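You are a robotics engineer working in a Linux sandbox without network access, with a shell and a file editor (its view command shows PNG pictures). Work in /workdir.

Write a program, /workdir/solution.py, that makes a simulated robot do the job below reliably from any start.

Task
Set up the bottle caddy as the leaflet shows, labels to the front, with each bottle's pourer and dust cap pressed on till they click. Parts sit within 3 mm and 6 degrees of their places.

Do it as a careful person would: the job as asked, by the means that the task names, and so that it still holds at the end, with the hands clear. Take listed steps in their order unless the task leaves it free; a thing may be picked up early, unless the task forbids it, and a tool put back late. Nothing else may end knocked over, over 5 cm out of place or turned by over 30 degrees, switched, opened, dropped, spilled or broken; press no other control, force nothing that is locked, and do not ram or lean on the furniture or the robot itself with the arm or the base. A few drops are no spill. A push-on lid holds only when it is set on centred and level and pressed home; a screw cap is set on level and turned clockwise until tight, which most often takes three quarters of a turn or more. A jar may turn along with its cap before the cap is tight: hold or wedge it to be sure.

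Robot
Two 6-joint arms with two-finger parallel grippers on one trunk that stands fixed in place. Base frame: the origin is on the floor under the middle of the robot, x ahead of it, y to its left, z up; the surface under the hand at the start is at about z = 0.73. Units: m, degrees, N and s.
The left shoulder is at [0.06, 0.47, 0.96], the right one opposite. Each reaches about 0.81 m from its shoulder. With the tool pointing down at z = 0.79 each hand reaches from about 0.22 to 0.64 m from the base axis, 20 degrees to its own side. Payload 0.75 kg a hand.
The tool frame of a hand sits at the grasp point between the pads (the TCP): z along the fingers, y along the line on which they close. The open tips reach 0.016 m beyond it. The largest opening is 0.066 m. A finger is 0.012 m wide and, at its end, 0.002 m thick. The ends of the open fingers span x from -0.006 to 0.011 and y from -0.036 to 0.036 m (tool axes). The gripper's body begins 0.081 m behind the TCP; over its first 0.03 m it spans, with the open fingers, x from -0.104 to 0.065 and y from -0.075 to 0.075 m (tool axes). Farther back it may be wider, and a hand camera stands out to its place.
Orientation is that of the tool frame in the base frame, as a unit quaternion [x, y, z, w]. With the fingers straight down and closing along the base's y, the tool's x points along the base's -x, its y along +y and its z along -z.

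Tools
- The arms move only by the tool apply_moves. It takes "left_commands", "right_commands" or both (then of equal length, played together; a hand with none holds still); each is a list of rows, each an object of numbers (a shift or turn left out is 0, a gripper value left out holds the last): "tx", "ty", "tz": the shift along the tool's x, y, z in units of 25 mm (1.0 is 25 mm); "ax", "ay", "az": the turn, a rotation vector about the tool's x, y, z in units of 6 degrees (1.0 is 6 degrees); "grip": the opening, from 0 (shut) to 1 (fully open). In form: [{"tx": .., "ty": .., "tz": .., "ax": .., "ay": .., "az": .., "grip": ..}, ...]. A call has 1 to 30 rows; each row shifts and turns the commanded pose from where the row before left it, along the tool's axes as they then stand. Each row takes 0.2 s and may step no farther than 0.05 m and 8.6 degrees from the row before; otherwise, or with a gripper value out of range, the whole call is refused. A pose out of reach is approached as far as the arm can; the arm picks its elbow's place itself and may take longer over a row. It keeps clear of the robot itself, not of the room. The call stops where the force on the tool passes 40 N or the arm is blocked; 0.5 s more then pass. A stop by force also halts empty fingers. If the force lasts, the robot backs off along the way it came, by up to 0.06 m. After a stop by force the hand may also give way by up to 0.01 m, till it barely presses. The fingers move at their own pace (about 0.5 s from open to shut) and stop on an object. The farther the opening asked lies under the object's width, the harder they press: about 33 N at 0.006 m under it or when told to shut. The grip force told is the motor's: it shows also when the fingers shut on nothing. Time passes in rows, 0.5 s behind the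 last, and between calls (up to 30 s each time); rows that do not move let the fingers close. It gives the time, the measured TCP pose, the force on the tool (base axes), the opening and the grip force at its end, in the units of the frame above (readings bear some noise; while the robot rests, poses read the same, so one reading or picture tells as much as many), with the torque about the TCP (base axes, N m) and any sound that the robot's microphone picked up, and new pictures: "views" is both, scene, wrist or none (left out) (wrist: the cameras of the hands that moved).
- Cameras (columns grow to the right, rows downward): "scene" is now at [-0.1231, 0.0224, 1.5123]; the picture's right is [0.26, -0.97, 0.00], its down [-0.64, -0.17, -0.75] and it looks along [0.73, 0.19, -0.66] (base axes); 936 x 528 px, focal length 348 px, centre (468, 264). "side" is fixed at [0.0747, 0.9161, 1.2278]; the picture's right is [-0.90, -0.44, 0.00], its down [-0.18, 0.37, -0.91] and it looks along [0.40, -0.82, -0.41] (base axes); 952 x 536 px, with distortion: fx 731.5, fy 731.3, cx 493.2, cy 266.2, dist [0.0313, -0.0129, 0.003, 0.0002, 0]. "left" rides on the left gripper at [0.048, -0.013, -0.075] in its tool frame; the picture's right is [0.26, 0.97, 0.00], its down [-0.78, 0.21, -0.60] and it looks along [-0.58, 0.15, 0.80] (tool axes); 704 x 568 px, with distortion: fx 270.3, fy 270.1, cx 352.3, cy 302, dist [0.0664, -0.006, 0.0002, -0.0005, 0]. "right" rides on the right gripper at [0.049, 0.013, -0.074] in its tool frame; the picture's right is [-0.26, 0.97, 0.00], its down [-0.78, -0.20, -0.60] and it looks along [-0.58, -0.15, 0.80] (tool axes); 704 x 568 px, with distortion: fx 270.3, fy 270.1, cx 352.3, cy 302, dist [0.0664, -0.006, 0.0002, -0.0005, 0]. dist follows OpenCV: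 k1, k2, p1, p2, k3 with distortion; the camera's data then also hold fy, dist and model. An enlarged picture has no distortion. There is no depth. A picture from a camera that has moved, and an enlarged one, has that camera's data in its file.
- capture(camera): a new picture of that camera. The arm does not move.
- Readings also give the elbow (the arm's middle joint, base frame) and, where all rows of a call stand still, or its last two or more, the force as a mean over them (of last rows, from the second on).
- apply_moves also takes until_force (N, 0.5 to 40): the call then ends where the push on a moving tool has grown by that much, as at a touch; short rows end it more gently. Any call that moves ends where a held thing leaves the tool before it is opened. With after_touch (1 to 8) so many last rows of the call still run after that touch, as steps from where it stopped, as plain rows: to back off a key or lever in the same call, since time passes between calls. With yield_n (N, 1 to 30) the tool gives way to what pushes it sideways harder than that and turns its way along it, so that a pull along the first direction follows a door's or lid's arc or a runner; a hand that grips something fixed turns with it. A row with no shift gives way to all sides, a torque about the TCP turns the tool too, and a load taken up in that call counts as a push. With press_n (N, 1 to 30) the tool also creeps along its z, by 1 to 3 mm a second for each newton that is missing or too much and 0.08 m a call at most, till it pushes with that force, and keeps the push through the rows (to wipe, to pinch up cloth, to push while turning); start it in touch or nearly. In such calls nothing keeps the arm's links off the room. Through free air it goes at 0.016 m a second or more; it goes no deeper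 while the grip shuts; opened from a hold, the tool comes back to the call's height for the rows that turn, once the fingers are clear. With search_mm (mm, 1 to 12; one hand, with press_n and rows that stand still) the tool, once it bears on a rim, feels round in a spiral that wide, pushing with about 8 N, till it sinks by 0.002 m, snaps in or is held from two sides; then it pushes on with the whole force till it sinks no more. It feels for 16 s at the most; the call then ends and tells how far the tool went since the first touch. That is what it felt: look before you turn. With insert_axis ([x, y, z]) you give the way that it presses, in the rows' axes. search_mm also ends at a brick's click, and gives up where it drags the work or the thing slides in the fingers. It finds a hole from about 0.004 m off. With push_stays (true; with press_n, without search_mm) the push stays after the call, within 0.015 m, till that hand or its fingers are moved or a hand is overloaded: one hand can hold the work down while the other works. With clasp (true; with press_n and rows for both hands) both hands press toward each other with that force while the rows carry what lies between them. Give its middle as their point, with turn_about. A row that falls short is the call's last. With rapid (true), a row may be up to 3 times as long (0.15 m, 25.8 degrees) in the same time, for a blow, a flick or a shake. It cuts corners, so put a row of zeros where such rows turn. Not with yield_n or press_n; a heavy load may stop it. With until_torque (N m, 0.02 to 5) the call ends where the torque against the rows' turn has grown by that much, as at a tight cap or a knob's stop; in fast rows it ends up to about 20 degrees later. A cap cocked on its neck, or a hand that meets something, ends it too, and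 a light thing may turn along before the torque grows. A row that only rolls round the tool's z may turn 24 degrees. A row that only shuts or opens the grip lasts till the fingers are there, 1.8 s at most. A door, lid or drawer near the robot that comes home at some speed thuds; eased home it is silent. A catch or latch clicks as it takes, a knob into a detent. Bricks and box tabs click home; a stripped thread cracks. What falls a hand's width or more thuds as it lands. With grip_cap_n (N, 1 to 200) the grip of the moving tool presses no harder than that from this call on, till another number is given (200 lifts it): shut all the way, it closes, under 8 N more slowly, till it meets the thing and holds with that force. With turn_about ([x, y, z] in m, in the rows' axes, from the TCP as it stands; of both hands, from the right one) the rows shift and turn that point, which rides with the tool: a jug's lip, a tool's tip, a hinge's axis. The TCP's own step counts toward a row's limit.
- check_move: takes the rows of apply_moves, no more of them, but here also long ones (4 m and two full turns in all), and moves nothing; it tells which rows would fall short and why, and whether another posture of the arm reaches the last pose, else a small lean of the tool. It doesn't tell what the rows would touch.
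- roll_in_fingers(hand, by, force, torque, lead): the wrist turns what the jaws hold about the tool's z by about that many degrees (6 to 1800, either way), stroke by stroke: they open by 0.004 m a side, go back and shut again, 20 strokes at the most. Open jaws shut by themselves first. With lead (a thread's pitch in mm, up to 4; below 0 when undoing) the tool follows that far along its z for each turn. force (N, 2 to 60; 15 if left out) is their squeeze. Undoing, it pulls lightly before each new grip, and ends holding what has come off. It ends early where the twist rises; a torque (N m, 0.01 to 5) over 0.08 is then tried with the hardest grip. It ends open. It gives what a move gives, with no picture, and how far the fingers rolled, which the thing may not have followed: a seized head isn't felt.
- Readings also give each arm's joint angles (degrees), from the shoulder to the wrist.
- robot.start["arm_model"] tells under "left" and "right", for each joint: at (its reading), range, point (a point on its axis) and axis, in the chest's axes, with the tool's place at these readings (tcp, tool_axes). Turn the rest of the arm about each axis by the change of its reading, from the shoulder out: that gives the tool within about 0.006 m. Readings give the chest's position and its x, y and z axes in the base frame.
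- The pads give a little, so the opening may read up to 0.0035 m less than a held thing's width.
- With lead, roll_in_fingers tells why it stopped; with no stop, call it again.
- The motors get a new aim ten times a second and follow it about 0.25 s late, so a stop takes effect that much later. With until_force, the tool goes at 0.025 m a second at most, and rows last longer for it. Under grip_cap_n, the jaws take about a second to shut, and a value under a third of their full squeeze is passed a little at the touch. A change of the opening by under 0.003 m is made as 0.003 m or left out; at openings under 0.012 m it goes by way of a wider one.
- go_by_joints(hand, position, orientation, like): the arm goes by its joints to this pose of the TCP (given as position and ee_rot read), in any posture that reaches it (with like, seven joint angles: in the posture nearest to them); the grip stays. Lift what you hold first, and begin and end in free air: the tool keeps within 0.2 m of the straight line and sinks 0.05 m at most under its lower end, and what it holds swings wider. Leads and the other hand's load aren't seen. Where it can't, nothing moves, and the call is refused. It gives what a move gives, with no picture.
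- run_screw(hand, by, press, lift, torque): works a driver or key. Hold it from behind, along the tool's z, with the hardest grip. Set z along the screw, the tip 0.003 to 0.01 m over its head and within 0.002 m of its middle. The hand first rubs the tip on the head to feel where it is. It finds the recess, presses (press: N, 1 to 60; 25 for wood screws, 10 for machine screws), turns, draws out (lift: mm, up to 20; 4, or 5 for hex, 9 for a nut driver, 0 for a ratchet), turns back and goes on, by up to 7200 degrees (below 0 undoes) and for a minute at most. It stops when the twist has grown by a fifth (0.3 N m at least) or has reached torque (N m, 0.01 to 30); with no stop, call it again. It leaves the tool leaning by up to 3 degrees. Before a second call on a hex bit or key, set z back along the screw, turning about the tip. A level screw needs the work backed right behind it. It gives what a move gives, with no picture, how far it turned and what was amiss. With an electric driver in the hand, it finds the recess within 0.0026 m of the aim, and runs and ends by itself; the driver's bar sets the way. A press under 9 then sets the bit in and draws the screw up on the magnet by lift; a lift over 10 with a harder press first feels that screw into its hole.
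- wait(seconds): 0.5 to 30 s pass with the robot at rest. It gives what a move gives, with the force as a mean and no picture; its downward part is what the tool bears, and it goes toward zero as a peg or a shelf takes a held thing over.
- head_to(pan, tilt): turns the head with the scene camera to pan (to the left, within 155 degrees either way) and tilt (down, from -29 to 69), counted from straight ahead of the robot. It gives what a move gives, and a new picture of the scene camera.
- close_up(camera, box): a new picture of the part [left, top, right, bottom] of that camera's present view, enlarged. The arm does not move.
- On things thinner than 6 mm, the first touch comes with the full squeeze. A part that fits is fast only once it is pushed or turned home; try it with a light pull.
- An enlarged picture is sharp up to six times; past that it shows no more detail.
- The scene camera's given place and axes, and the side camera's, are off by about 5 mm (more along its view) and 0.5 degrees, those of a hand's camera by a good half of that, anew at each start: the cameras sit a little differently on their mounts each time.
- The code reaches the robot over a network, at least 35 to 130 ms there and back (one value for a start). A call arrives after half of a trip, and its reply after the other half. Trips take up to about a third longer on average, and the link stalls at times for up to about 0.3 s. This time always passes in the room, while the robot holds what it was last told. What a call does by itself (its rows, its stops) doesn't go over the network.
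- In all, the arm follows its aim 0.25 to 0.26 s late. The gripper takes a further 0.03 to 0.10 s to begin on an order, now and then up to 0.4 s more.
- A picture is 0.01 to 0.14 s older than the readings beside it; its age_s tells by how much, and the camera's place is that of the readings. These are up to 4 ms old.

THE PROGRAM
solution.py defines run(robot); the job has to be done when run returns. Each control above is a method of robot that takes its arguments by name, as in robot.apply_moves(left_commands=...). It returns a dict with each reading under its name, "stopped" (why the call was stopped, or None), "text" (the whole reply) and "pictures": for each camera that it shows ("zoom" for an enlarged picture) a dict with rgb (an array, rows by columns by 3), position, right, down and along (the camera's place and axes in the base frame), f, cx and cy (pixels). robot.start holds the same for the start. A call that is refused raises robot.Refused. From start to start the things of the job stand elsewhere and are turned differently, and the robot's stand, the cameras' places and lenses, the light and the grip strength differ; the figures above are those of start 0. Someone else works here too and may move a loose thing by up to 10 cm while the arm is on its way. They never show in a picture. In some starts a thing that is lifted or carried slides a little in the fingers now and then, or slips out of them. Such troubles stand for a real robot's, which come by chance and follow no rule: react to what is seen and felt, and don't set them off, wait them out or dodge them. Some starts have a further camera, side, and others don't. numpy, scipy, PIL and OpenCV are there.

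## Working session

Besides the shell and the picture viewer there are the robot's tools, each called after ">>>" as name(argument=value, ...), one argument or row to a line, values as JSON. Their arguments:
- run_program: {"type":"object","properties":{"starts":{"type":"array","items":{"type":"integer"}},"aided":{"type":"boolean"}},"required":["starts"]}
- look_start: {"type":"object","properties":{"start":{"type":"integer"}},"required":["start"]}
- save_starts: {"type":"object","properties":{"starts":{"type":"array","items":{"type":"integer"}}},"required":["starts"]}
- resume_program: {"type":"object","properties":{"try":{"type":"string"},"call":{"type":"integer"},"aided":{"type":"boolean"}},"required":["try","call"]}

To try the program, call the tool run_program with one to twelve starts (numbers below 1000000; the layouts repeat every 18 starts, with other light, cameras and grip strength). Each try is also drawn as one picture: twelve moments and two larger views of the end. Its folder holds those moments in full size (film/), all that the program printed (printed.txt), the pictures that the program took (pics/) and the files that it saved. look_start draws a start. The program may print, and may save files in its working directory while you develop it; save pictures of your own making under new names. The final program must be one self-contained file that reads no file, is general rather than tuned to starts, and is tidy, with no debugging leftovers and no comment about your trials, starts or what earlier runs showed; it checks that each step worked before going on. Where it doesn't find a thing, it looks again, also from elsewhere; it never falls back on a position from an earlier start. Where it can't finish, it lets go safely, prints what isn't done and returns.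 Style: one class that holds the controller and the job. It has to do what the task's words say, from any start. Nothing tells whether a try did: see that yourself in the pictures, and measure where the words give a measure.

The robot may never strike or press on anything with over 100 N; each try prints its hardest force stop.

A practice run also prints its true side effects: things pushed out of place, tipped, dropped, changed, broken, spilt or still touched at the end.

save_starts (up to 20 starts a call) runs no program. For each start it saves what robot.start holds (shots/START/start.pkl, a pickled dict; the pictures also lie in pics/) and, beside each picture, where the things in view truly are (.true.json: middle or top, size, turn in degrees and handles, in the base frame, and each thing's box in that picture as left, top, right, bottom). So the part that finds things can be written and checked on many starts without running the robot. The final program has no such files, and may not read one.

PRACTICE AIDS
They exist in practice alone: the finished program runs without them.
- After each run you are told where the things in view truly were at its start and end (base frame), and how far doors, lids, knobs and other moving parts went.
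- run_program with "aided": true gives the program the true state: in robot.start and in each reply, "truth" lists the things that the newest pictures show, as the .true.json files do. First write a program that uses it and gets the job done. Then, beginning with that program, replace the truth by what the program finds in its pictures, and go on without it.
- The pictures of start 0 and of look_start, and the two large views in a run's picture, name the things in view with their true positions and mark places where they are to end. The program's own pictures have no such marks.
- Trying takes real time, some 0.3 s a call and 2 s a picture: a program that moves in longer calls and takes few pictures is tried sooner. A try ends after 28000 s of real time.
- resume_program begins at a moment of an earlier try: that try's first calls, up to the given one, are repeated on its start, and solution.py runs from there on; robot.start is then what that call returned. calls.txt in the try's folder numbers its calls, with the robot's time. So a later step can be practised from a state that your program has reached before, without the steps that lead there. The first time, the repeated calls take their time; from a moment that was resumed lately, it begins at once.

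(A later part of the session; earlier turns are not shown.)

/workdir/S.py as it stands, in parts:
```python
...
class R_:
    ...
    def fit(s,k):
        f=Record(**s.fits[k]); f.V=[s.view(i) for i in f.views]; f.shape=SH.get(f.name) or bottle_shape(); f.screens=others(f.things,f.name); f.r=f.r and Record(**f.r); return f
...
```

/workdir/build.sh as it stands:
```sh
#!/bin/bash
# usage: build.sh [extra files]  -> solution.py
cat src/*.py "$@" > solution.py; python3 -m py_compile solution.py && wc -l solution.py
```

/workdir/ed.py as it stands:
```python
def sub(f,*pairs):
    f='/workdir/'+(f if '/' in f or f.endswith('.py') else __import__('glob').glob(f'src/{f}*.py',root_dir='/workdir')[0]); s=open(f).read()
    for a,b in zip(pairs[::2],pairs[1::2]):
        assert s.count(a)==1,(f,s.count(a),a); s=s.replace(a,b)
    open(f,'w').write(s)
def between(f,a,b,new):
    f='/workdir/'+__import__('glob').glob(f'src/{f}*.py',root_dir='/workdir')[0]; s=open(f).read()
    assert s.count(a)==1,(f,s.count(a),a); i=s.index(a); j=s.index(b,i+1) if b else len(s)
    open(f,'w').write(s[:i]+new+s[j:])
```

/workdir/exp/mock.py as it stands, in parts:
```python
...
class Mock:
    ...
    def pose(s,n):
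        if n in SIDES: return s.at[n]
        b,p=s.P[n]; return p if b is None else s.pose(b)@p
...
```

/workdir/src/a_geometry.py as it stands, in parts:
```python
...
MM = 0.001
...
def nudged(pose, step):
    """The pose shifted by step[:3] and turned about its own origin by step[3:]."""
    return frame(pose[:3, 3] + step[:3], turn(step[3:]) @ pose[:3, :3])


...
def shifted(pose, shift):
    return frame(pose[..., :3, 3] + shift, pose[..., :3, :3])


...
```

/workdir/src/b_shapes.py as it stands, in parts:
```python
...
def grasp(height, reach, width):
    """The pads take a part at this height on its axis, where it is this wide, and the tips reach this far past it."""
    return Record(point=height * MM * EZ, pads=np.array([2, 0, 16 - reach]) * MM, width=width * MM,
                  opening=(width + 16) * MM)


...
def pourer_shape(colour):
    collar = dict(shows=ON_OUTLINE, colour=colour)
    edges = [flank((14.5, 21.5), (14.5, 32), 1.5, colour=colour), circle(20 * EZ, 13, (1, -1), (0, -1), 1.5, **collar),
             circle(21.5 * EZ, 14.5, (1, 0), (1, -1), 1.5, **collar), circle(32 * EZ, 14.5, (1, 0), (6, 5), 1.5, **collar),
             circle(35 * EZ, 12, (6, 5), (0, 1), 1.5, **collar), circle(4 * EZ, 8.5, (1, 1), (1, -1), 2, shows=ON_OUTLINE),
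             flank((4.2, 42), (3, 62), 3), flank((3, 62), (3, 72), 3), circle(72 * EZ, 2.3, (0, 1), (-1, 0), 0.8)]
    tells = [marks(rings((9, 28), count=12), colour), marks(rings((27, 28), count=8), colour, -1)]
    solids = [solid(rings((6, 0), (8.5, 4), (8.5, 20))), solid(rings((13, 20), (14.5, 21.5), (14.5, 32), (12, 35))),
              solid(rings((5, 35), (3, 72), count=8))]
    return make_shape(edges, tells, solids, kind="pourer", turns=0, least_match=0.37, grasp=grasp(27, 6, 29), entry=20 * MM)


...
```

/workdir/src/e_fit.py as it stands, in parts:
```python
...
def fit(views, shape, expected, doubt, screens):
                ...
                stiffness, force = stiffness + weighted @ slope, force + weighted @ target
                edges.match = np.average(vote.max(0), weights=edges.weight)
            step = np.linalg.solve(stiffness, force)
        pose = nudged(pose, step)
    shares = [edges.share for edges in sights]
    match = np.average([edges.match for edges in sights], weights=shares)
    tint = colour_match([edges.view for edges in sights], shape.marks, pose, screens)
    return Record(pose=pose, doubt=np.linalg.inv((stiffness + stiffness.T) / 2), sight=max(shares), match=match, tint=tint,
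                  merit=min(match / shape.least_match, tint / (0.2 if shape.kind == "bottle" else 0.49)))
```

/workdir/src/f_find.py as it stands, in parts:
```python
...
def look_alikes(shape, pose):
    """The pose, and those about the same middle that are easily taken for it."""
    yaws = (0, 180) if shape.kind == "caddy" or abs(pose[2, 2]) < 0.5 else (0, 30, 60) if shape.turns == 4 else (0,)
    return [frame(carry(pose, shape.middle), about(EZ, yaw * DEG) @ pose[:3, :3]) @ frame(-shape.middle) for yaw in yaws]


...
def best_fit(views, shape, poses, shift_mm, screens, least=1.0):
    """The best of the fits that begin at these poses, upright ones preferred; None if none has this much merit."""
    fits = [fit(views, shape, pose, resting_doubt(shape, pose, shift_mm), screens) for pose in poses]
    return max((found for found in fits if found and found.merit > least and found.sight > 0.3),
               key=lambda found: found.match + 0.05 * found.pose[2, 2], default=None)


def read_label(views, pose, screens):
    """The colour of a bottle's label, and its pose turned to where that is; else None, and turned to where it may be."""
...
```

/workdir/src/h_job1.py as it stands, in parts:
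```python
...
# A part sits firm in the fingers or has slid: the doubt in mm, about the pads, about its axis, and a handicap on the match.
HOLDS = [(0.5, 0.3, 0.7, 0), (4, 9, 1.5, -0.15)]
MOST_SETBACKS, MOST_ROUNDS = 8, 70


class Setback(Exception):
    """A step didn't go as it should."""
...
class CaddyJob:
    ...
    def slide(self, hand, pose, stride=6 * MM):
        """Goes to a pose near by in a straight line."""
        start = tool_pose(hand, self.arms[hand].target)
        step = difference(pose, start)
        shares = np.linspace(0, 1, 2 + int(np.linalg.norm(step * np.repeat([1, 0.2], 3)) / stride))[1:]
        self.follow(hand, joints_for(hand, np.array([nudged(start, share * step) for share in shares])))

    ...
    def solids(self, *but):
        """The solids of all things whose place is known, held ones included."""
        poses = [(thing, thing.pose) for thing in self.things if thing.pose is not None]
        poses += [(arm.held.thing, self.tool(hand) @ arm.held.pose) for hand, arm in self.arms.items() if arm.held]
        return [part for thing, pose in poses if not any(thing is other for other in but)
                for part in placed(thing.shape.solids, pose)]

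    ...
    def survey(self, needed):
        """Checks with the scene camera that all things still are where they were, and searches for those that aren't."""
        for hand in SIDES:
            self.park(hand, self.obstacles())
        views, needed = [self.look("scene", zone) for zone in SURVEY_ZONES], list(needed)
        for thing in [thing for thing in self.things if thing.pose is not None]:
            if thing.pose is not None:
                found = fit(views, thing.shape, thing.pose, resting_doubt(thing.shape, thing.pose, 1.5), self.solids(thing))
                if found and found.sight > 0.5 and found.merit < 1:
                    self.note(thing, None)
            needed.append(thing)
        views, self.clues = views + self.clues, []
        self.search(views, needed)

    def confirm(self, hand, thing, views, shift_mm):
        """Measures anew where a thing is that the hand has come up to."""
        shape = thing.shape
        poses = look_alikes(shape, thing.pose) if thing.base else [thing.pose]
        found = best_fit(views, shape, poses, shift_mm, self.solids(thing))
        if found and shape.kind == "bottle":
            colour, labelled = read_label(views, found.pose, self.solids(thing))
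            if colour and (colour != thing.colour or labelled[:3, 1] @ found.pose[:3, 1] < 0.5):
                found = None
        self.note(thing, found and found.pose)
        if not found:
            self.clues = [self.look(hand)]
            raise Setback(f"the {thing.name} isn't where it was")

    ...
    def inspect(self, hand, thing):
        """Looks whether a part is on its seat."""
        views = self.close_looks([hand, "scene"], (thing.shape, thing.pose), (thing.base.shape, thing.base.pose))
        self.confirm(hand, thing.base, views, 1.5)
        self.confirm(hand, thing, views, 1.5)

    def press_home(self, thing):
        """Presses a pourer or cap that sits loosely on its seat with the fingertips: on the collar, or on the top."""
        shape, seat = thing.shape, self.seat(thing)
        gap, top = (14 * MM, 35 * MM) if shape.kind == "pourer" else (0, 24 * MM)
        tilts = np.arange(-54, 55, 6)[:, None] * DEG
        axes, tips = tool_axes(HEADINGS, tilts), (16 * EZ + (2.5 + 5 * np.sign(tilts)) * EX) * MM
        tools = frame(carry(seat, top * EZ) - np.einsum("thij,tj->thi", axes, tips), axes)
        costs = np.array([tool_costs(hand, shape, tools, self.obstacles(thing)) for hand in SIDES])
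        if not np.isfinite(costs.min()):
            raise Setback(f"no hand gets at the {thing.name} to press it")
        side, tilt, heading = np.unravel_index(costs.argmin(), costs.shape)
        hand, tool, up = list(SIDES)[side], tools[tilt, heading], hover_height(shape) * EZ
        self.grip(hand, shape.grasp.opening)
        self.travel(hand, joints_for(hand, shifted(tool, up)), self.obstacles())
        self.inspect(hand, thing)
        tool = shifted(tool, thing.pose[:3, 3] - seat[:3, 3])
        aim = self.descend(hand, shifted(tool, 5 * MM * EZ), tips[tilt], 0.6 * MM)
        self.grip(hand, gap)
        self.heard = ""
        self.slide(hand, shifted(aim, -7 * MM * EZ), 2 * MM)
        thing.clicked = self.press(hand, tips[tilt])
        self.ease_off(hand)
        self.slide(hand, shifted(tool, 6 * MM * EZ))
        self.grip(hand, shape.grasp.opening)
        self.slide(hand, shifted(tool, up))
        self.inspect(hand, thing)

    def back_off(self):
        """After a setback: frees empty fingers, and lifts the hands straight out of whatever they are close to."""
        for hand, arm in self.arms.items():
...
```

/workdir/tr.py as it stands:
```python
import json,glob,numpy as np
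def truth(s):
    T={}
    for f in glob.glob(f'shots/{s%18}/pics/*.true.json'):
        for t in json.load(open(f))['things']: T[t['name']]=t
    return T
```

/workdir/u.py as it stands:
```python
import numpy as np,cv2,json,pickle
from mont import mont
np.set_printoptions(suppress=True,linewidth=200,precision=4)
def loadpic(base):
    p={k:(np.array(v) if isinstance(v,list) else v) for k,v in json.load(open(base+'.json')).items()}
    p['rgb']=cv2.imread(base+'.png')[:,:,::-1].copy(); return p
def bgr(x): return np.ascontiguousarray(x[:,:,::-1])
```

```bash
cd /workdir && grep -c press_home runs/015_*/log.txt | tr '\n' ' '; echo; for s in 109 116; do awk '/press_home/{p=1} p{print} p&&/snap/{getline; print; p=0}' runs/015_start$s/log.txt | grep -v "push 1[46]\|push 2[26]" | cut -c1-140; done; grep -B16 "383   687" runs/015_start109/log.txt | cut -c1-150; grep -B9 " 565  1151" runs/015_start116/log.txt | cut -c1-150
```

```text
runs/015_start108/log.txt:0 runs/015_start109/log.txt:1 runs/015_start111/log.txt:0 runs/015_start112/log.txt:0 runs/015_start113/log.txt:0 runs/015_start116/log.txt:2 runs/015_start119/log.txt:0 runs/015_start121/log.txt:0 
 408   716 press_home yellow pourer
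 412   725  fit#306 inspect yellow bottle [0.4 1.6 -0.3 0.0 0.0 1.7] m 0.61 t 0.62 s 0.70 true-fit [0.4 0.9 1.8] yaw -1 tilt 0
 412   725  fit#307 inspect yellow pourer [0.6 0.4 0.4 -0.0 -0.0 -0.5] m 0.44 t 0.90 s 0.89 true-fit [-0.2 0.6 2.4] yaw -0 tilt 0
 414   729  settle 2 [-0.1 -0.7 0.1] [-0.4 -0.4 0.1] tilt 36 q3 60
 418   733  settle 4 [-0.4 -0.3 -1.8] [-0.4 -0.7 0.6] tilt 36 q3 61
 420   736  press right
 421   737   at [-0.6 -0.7 -0.7] push 12.00 F [17.4 16.8 13.3] gap 14.40
 424   740   at [-0.5 -0.3 -1.1] push 18.00 F [14.3 16.1 18.4] gap 14.40
 425   741   at [-0.6 -0.5 -1.2] push 20.00 F [3.1 3.4 16.9] gap 14.40
 426   742   >> heard snap
 593  1188 press_home red pourer
 597  1197  fit#992 inspect red bottle [0.1 0.0 0.1 -0.0 0.0 -0.1] m 0.65 t 0.58 s 0.74 true-fit [-1.2 -1.4 0.3] yaw -0 tilt 0
 597  1197  fit#993 inspect red pourer [0.8 0.2 0.6 -0.0 -0.0 0.3] m 0.72 t 0.87 s 0.80 true-fit [-1.0 -1.6 0.7] yaw -0 tilt 0
 599  1201  settle 2 [-0.6 0.4 0.1] [-1.2 0.3 0.9] tilt 48 q3 59
 602  1205  settle 3 [0.1 -0.0 -0.3] [-1.2 0.1 0.9] tilt 48 q3 59
 604  1208  press right
 605  1208   at [-0.9 0.1 -0.7] push 12.00 F [-10.6 -7.2 8.6] gap 14.50
 608  1212   at [-0.3 -0.1 -1.2] push 18.00 F [-14.1 -9.6 13.8] gap 14.50
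 609  1213   >> heard snap
 609  1213   at [-0.7 0.3 -2.0] push 20.00 F [-11.8 -8.0 16.9] gap 14.50
 677  1309 press_home yellow pourer
 681  1318  fit#1030 inspect yellow bottle [-0.0 0.6 0.0 -0.0 0.0 0.2] m 0.69 t 0.46 s 0.72 true-fit [-0.5 -1.4 0.6] yaw -0 tilt 0
 681  1318  fit#1031 inspect yellow pourer [0.5 -0.1 0.5 -0.0 -0.0 -1.0] m 0.75 t 0.89 s 0.91 true-fit [-1.0 -1.2 1.0] yaw 0 tilt 0
 683  1322  settle 2 [-0.2 -0.2 -0.9] [-0.6 1.2 0.4] tilt 36 q3 64
 686  1325  settle 3 [0.1 0.0 -1.0] [-0.5 1.0 0.1] tilt 36 q3 65
 688  1328  press right
 689  1329   at [-0.3 -0.8 -0.5] push 12.00 F [-15.4 -12.6 6.3] gap 14.20
 692  1332   at [-0.0 -0.4 -0.9] push 18.00 F [-12.0 -9.6 13.0] gap 14.20
 693  1333   at [0.3 -0.1 -0.8] push 20.00 F [-0.9 0.0 17.6] gap 14.20
 695  1335   at [-0.0 -0.5 -1.3] push 24.00 F [-4.1 -3.9 20.4] gap 14.20
 697  1337   >> heard snap
 697  1337   at [-0.5 -0.6 -2.3] push 28.00 F [-9.0 -6.9 21.7] gap 14.20
 364   656  fit#286 pick yellow pourer [-1.6 -0.4 0.3 -0.0 0.0 -6.7] m 0.64 t 0.90 s 1.00 true-fit [3.2 1.8 0.3] yaw -0 tilt 0
 366   660  settle 2 [-0.9 0.8 -0.9] [-0.1 -0.2 0.3] tilt -36 q3 72
 368   663  settle 2 [-0.1 0.3 -1.6] [-0.4 -0.4 0.2] tilt -36 q3 72
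 369   664  shut 27.40 27.70
 371   669 insert right
 374   674  fit#287 check_hold yellow pourer [-0.1 -0.3 0.5 -0.2 -0.2 0.0] m 0.64 t 0.82 s 0.76 true-fit [0.8 0.8 1.2] yaw -0 tilt 0
 374   674  fit#288 check_hold yellow pourer [-0.3 -0.3 1.8 0.1 0.0 0.1] m 0.87 t 0.80 s 0.77 true-fit [1.0 1.0 -0.2] yaw -0 tilt 0
 374   674  fit#289 line_up yellow bottle [0.6 0.1 0.0 -0.0 0.0 -0.8] m 0.65 t 0.52 s 0.97 true-fit [1.0 2.0 1.5] yaw 1 tilt 0
 374   674  enter right
 376   678   settle 2 [-0.3 0.0 -0.9] [-0.0 -0.6 0.3] tilt -35 q3 60
 377   679   settle 1 [-0.1 -0.4 1.2] [-0.1 -0.6 0.3] tilt -35 q3 61
 378   681   enter [-0.1 -0.1 23.6] F [3.5 1.9 5.1] gap 27.40
 379   682   enter [0.4 0.3 20.5] F [3.7 3.2 5.4] gap 27.40
 380   683   enter [-0.8 0.4 16.7] F [6.0 4.9 6.6] gap 27.40
 381   684   enter [-1.1 0.5 13.7] F [-0.8 0.2 4.3] gap 27.40
 382   685   enter [0.7 0.8 12.8] F [4.9 3.4 5.7] gap 27.40
 383   687   land [0.5 1.0 5.9] F [4.0 4.2 7.2] gap 27.40
 549  1121  shut 27.40 32.90
 551  1126 insert right
 555  1138  fit#973 check_hold red pourer [0.2 0.2 -0.1 0.2 -0.2 -0.0] m 0.76 t 0.84 s 0.80 true-fit [-1.1 -1.0 0.2] yaw -0 tilt 1
 555  1138  fit#974 check_hold red pourer [0.2 0.4 -0.1 0.4 -0.0 -0.0] m 0.76 t 0.84 s 0.81 true-fit [-1.3 -1.1 0.2] yaw -0 tilt 1
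 555  1138  fit#975 line_up red bottle [0.5 0.3 0.1 -0.0 0.0 0.2] m 0.65 t 0.60 s 0.97 true-fit [-0.9 -1.6 0.4] yaw -1 tilt 0
 555  1138  enter right
 557  1142   settle 2 [0.1 0.6 0.8] [-0.2 0.3 -0.2] tilt -44 q3 57
 563  1148   settle 6 [-0.1 0.4 -2.4] [-0.6 0.3 0.3] tilt -44 q3 57
 564  1150   enter [0.6 0.9 20.7] F [2.5 4.6 4.8] gap 27.40
 565  1151   enter [1.5 -0.1 18.4] F [-0.8 -1.0 4.0] gap 27.40
```

```bash
cd /workdir && cat > /tmp/e.py <<'E'
from ed import *
sub('b_',"grasp=grasp(27, 6, 29)","grasp=grasp(28.5, 4.5, 29)")
sub('e_','tint / (0.2 if shape.kind == "bottle" else 0.49)','tint / (0.2 if shape.kind in ("bottle", "measure") else 0.6)')
sub('h_',"HOLDS = [(0.5, 0.3, 0.7, 0), (4, 9, 1.5, -0.15)]","HOLDS = [(0.5, 0.3, 0.7, 0), (1.5, 0.8, 0.7, -0.04), (4, 9, 1.5, -0.17)]",
"found = best_fit(views, shape, poses, shift_mm, self.solids(thing))","found = best_fit(views, shape, poses, shift_mm, self.solids(thing), least=STILL_THERE)",
"found.sight > 0.5 and found.merit < 1:","found.sight > 0.5 and found.merit < STILL_THERE:",
"MOST_SETBACKS, MOST_ROUNDS = 8, 70\n","# The merit of a fit from which on a thing counts as being where it was.\nSTILL_THERE = 0.8\nMOST_SETBACKS, MOST_ROUNDS = 8, 70\n",
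"""        self.slide(hand, shifted(tool, up))
        self.inspect(hand, thing)
""","""        self.slide(hand, shifted(tool, up))
        self.inspect(hand, thing)
        if not thing.clicked:
            raise Setback(f"the {thing.name} didn't click")
""")
E
./py /tmp/e.py; cat > exp/st2.py <<'E'
# what a confirm / survey fit gives when the thing has been displaced
from S import *
import sys,collections
A=collections.defaultdict(list); rng=np.random.default_rng(0)
for r in sys.argv[1:]:
    R=R_(r)
    for k,f in enumerate(R.fits):
        if not f['r'] or f['why'] in('level','find','check_hold') or f['name'] in('leaflet','holder') or f['r']['merit']<.9 or (f['why']=='survey' and k%4): continue
        f=R.fit(k); a=rng.uniform(0,7); d=rng.choice([8,14,25,45,70])*MM; e=nudged(f.r.pose,np.r_[d*np.cos(a),d*np.sin(a),0,0,0,rng.normal()*d*2])
        o=fit(f.V,f.shape,e,f.doubt,f.screens)
        if o and o.sight>.3 and np.linalg.norm(o.pose[:3,3]-f.r.pose[:3,3])>3*MM: A[f.shape.kind,f.why=='survey'].append((o.merit,d/MM))
for k in sorted(A):
    a=np.array(A[k]); print(k,len(a),'accept@.8 %.2f @.9 %.2f @1 %.2f'%tuple((a[:,0]>x).mean() for x in(.8,.9,1)),a[np.argsort(-a[:,0])[:5]].round(2).tolist())
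E
(./py exp/st2.py 015_start108 015_start113 015_start119 > /tmp/a1 & ./py exp/st2.py 015_start109 015_start116 015_start121 >/tmp/a2; wait); cat /tmp/a1 /tmp/a2
```

```text
('bottle', False) 40 accept@.8 0.03 @.9 0.00 @1 0.00 [[0.89, 25.0], [0.78, 14.0], [0.75, 8.0], [0.68, 14.0], [0.64, 8.0]]
('bottle', True) 45 accept@.8 0.13 @.9 0.04 @1 0.02 [[1.04, 8.0], [0.96, 8.0], [0.88, 8.0], [0.85, 8.0], [0.81, 14.0]]
('caddy', False) 30 accept@.8 0.13 @.9 0.07 @1 0.03 [[1.17, 8.0], [0.99, 8.0], [0.89, 14.0], [0.82, 14.0], [0.68, 14.0]]
('caddy', True) 25 accept@.8 0.20 @.9 0.16 @1 0.12 [[1.11, 25.0], [1.05, 14.0], [1.03, 8.0], [0.91, 8.0], [0.85, 8.0]]
('cap', False) 17 accept@.8 0.00 @.9 0.00 @1 0.00 [[0.54, 14.0], [0.51, 14.0], [0.41, 8.0], [0.4, 14.0], [0.39, 14.0]]
('cap', True) 41 accept@.8 0.05 @.9 0.05 @1 0.05 [[1.19, 8.0], [1.15, 8.0], [0.75, 8.0], [0.74, 8.0], [0.41, 14.0]]
('measure', False) 16 accept@.8 0.00 @.9 0.00 @1 0.00 [[0.32, 25.0], [0.31, 25.0], [0.28, 45.0], [0.25, 70.0], [0.17, 45.0]]
('measure', True) 31 accept@.8 0.00 @.9 0.00 @1 0.00 [[0.78, 8.0], [0.73, 45.0], [0.64, 14.0], [0.59, 8.0], [0.51, 14.0]]
('pourer', False) 31 accept@.8 0.00 @.9 0.00 @1 0.00 [[0.58, 8.0], [0.47, 8.0], [0.41, 8.0], [0.38, 14.0], [0.35, 14.0]]
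('pourer', True) 33 accept@.8 0.09 @.9 0.09 @1 0.09 [[1.42, 8.0], [1.12, 8.0], [1.1, 8.0], [0.7, 8.0], [0.66, 8.0]]
('bottle', False) 46 accept@.8 0.04 @.9 0.04 @1 0.00 [[0.94, 14.0], [0.91, 8.0], [0.76, 25.0], [0.73, 14.0], [0.7, 8.0]]
('bottle', True) 39 accept@.8 0.13 @.9 0.08 @1 0.05 [[1.08, 8.0], [1.01, 8.0], [0.96, 8.0], [0.86, 8.0], [0.82, 8.0]]
('caddy', False) 30 accept@.8 0.07 @.9 0.07 @1 0.03 [[1.04, 8.0], [0.94, 8.0], [0.71, 8.0], [0.63, 8.0], [0.6, 25.0]]
('caddy', True) 15 accept@.8 0.20 @.9 0.20 @1 0.13 [[1.14, 25.0], [1.08, 8.0], [0.95, 25.0], [0.73, 25.0], [0.68, 8.0]]
('cap', False) 17 accept@.8 0.00 @.9 0.00 @1 0.00 [[0.77, 8.0], [0.46, 14.0], [0.39, 45.0], [0.34, 25.0], [0.22, 25.0]]
('cap', True) 34 accept@.8 0.03 @.9 0.00 @1 0.00 [[0.82, 14.0], [0.68, 8.0], [0.4, 70.0], [0.16, 8.0], [0.12, 25.0]]
('measure', False) 14 accept@.8 0.00 @.9 0.00 @1 0.00 [[0.51, 25.0], [0.49, 25.0], [0.46, 25.0], [0.41, 25.0], [0.4, 25.0]]
('measure', True) 26 accept@.8 0.00 @.9 0.00 @1 0.00 [[0.66, 8.0], [0.51, 14.0], [0.5, 8.0], [0.48, 14.0], [0.41, 25.0]]
('pourer', False) 40 accept@.8 0.00 @.9 0.00 @1 0.00 [[0.71, 14.0], [0.45, 8.0], [0.41, 14.0], [0.33, 14.0], [0.31, 25.0]]
('pourer', True) 38 accept@.8 0.03 @.9 0.00 @1 0.00 [[0.85, 14.0], [0.62, 8.0], [0.59, 14.0], [0.54, 8.0], [0.54, 8.0]]
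```

```bash
cd /workdir && cat > /tmp/e.py <<'E'
from ed import *
sub('e_','"measure") else 0.6)','"measure") else 0.49)')
sub('h_',"""        shape = thing.shape
        poses = look_alikes(shape, thing.pose) if thing.base else [thing.pose]
        found = best_fit(views, shape, poses, shift_mm, self.solids(thing), least=STILL_THERE)
        if found and shape.kind == "bottle":
            colour, labelled = read_label(views, found.pose, self.solids(thing))
""","""        shape, screens = thing.shape, self.solids(thing)
        poses = look_alikes(shape, thing.pose) if thing.base else [thing.pose]
        found = best_fit(views, shape, poses, shift_mm, screens, least=STILL_THERE)
        aside = best_fit(views, shape, poses, 9, screens)
        if aside and (not found or aside.match > found.match + 0.1):
            found = aside
        if found and shape.kind == "bottle":
            colour, labelled = read_label(views, found.pose, screens)
""")
E
./py /tmp/e.py; (timeout 550 ./py exp/mock.py "range(0,18,2)" 1 0.06 & timeout 550 ./py exp/mock.py "range(1,18,2)" 1 0.06; wait) 2>&1 | cut -c1-420
```

```text
0 OK 350 calls 1 setbacks 7 faults 9 s
1 OK 297 calls 3 setbacks 7 faults 12 s
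2 OK 313 calls 3 setbacks 5 faults 12 s
3 OK 372 calls 4 setbacks 11 faults 12 s
4 OK 357 calls 1 setbacks 8 faults 10 s
5 OK 315 calls 0 setbacks 1 faults 8 s
7 OK 327 calls 1 setbacks 8 faults 8 s
6 OK 356 calls 5 setbacks 11 faults 10 s
8 BAD 9 93 calls 8 setbacks ['drop red bottle', 'move green bottle', 'slide green bottle'] [' the left arm stopped: the held thing left the tool', ' no grip brings the red bottle to its place'] 6 s
9 OK 355 calls 2 setbacks 6 faults 12 s
10 OK 353 calls 3 setbacks 9 faults 11 s
11 OK 426 calls 5 setbacks 9 faults 16 s
12 OK 347 calls 6 setbacks 12 faults 14 s
13 BAD 6 154 calls 8 setbacks ['slide yellow bottle', 'drop green pourer'] [' the right arm stopped: the held thing left the tool', ' no grip brings the green pourer to its place'] 8 s
15 OK 403 calls 3 setbacks 6 faults 13 s
17 OK 345 calls 2 setbacks 4 faults 11 s
14 BAD 1 1180 calls 6 setbacks ['no snap green pourer', 'slide red cap', 'no snap yellow cap', 'move caddy', 'drop large measure', 'stop', 'move large measure', 'stop'] [' the left arm stopped: force', ' the right arm stopped: force', " the large measure isn't where it was"] 64 s
16 BAD 6 186 calls 9 setbacks ['no snap green pourer', 'no snap red pourer', 'slide red pourer', 'stop', 'drop yellow pourer'] [' the left arm stopped: force', ' the right arm stopped: the held thing left the tool', ' no grip brings the yellow pourer to its place'] 5 s
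```

```bash
cd /workdir && ./build.sh exp/dev.py && tail -12 /tmp/mock14.txt | cut -c1-140; grep -n "pick\|set_down\|insert\|aside\|FAULT\|SETB" /tmp/mock14.txt | grep -v fit# | sed -n '48,66p' | cut -c1-100
```

```text
1800 solution.py
1170  2289  fit#4579 check_hold large measure [0.0 -0.0 -0.0 0.0 0.0 0.0] m 0.80 t 0.90 s 1
1171  2290  settle 1 [-0.0 -0.0 0.0] [-0.0 0.0 -0.0] tilt -18 q3 112
1172  2292  settle 1 [-0.0 -0.0 0.0] [-0.0 0.0 -0.0] tilt -18 q3 112
1173  2293  land [-0.0 -0.0 0.0] F [0.0 0.0 0.0] gap 33.80
1174  2294  land [-0.0 -0.0 0.0] F [0.0 0.0 0.0] gap 33.80
1175  2295  land [-0.0 -0.0 0.0] F [0.0 0.0 0.0] gap 33.80
1176  2296  land [-0.0 -0.0 0.0] F [0.0 0.0 0.0] gap 33.80
1179  2300  fit#4580 set_down large measure [-0.0 -0.0 0.0 -0.0 0.0 -0.0] m 0.80 t 0.90 s 1
1179  2300  fit#4581 set_down large measure [0.0 0.0 0.0 0.0 0.0 0.0] m 0.20 t 0.90 s 1
1179  2300  fit#4582 set_down large measure [-0.0 -0.0 0.0 -0.0 0.0 -0.0] m 0.80 t 0.90 s 1
1179  2300  fit#4583 set_down large measure [0.0 0.0 0.0 0.0 0.0 0.0] m 0.20 t 0.90 s 1
1180  2306 PRINT Not done: large measure.
515: 393   793 set_down right
529: 404   812 pick large measure
537: 410   825 set_down right
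551: 420   839 ** FAULT stop
553: 421   844 !! SETBACK the right arm stopped: force
556: 422   844 pick large measure
564: 428   858 set_down right
578: 439   877 pick large measure
586: 445   890 set_down right
600: 456   909 pick large measure
601: 457   910  ** FAULT move large measure
606: 458   916  !! SETBACK the large measure isn't where it was
609: 460   924 pick large measure
617: 466   937 set_down right
631: 477   956 pick large measure
639: 483   970 set_down right
653: 494   990 pick large measure
661: 501  1008 set_down right
675: 512  1030 pick large measure
```

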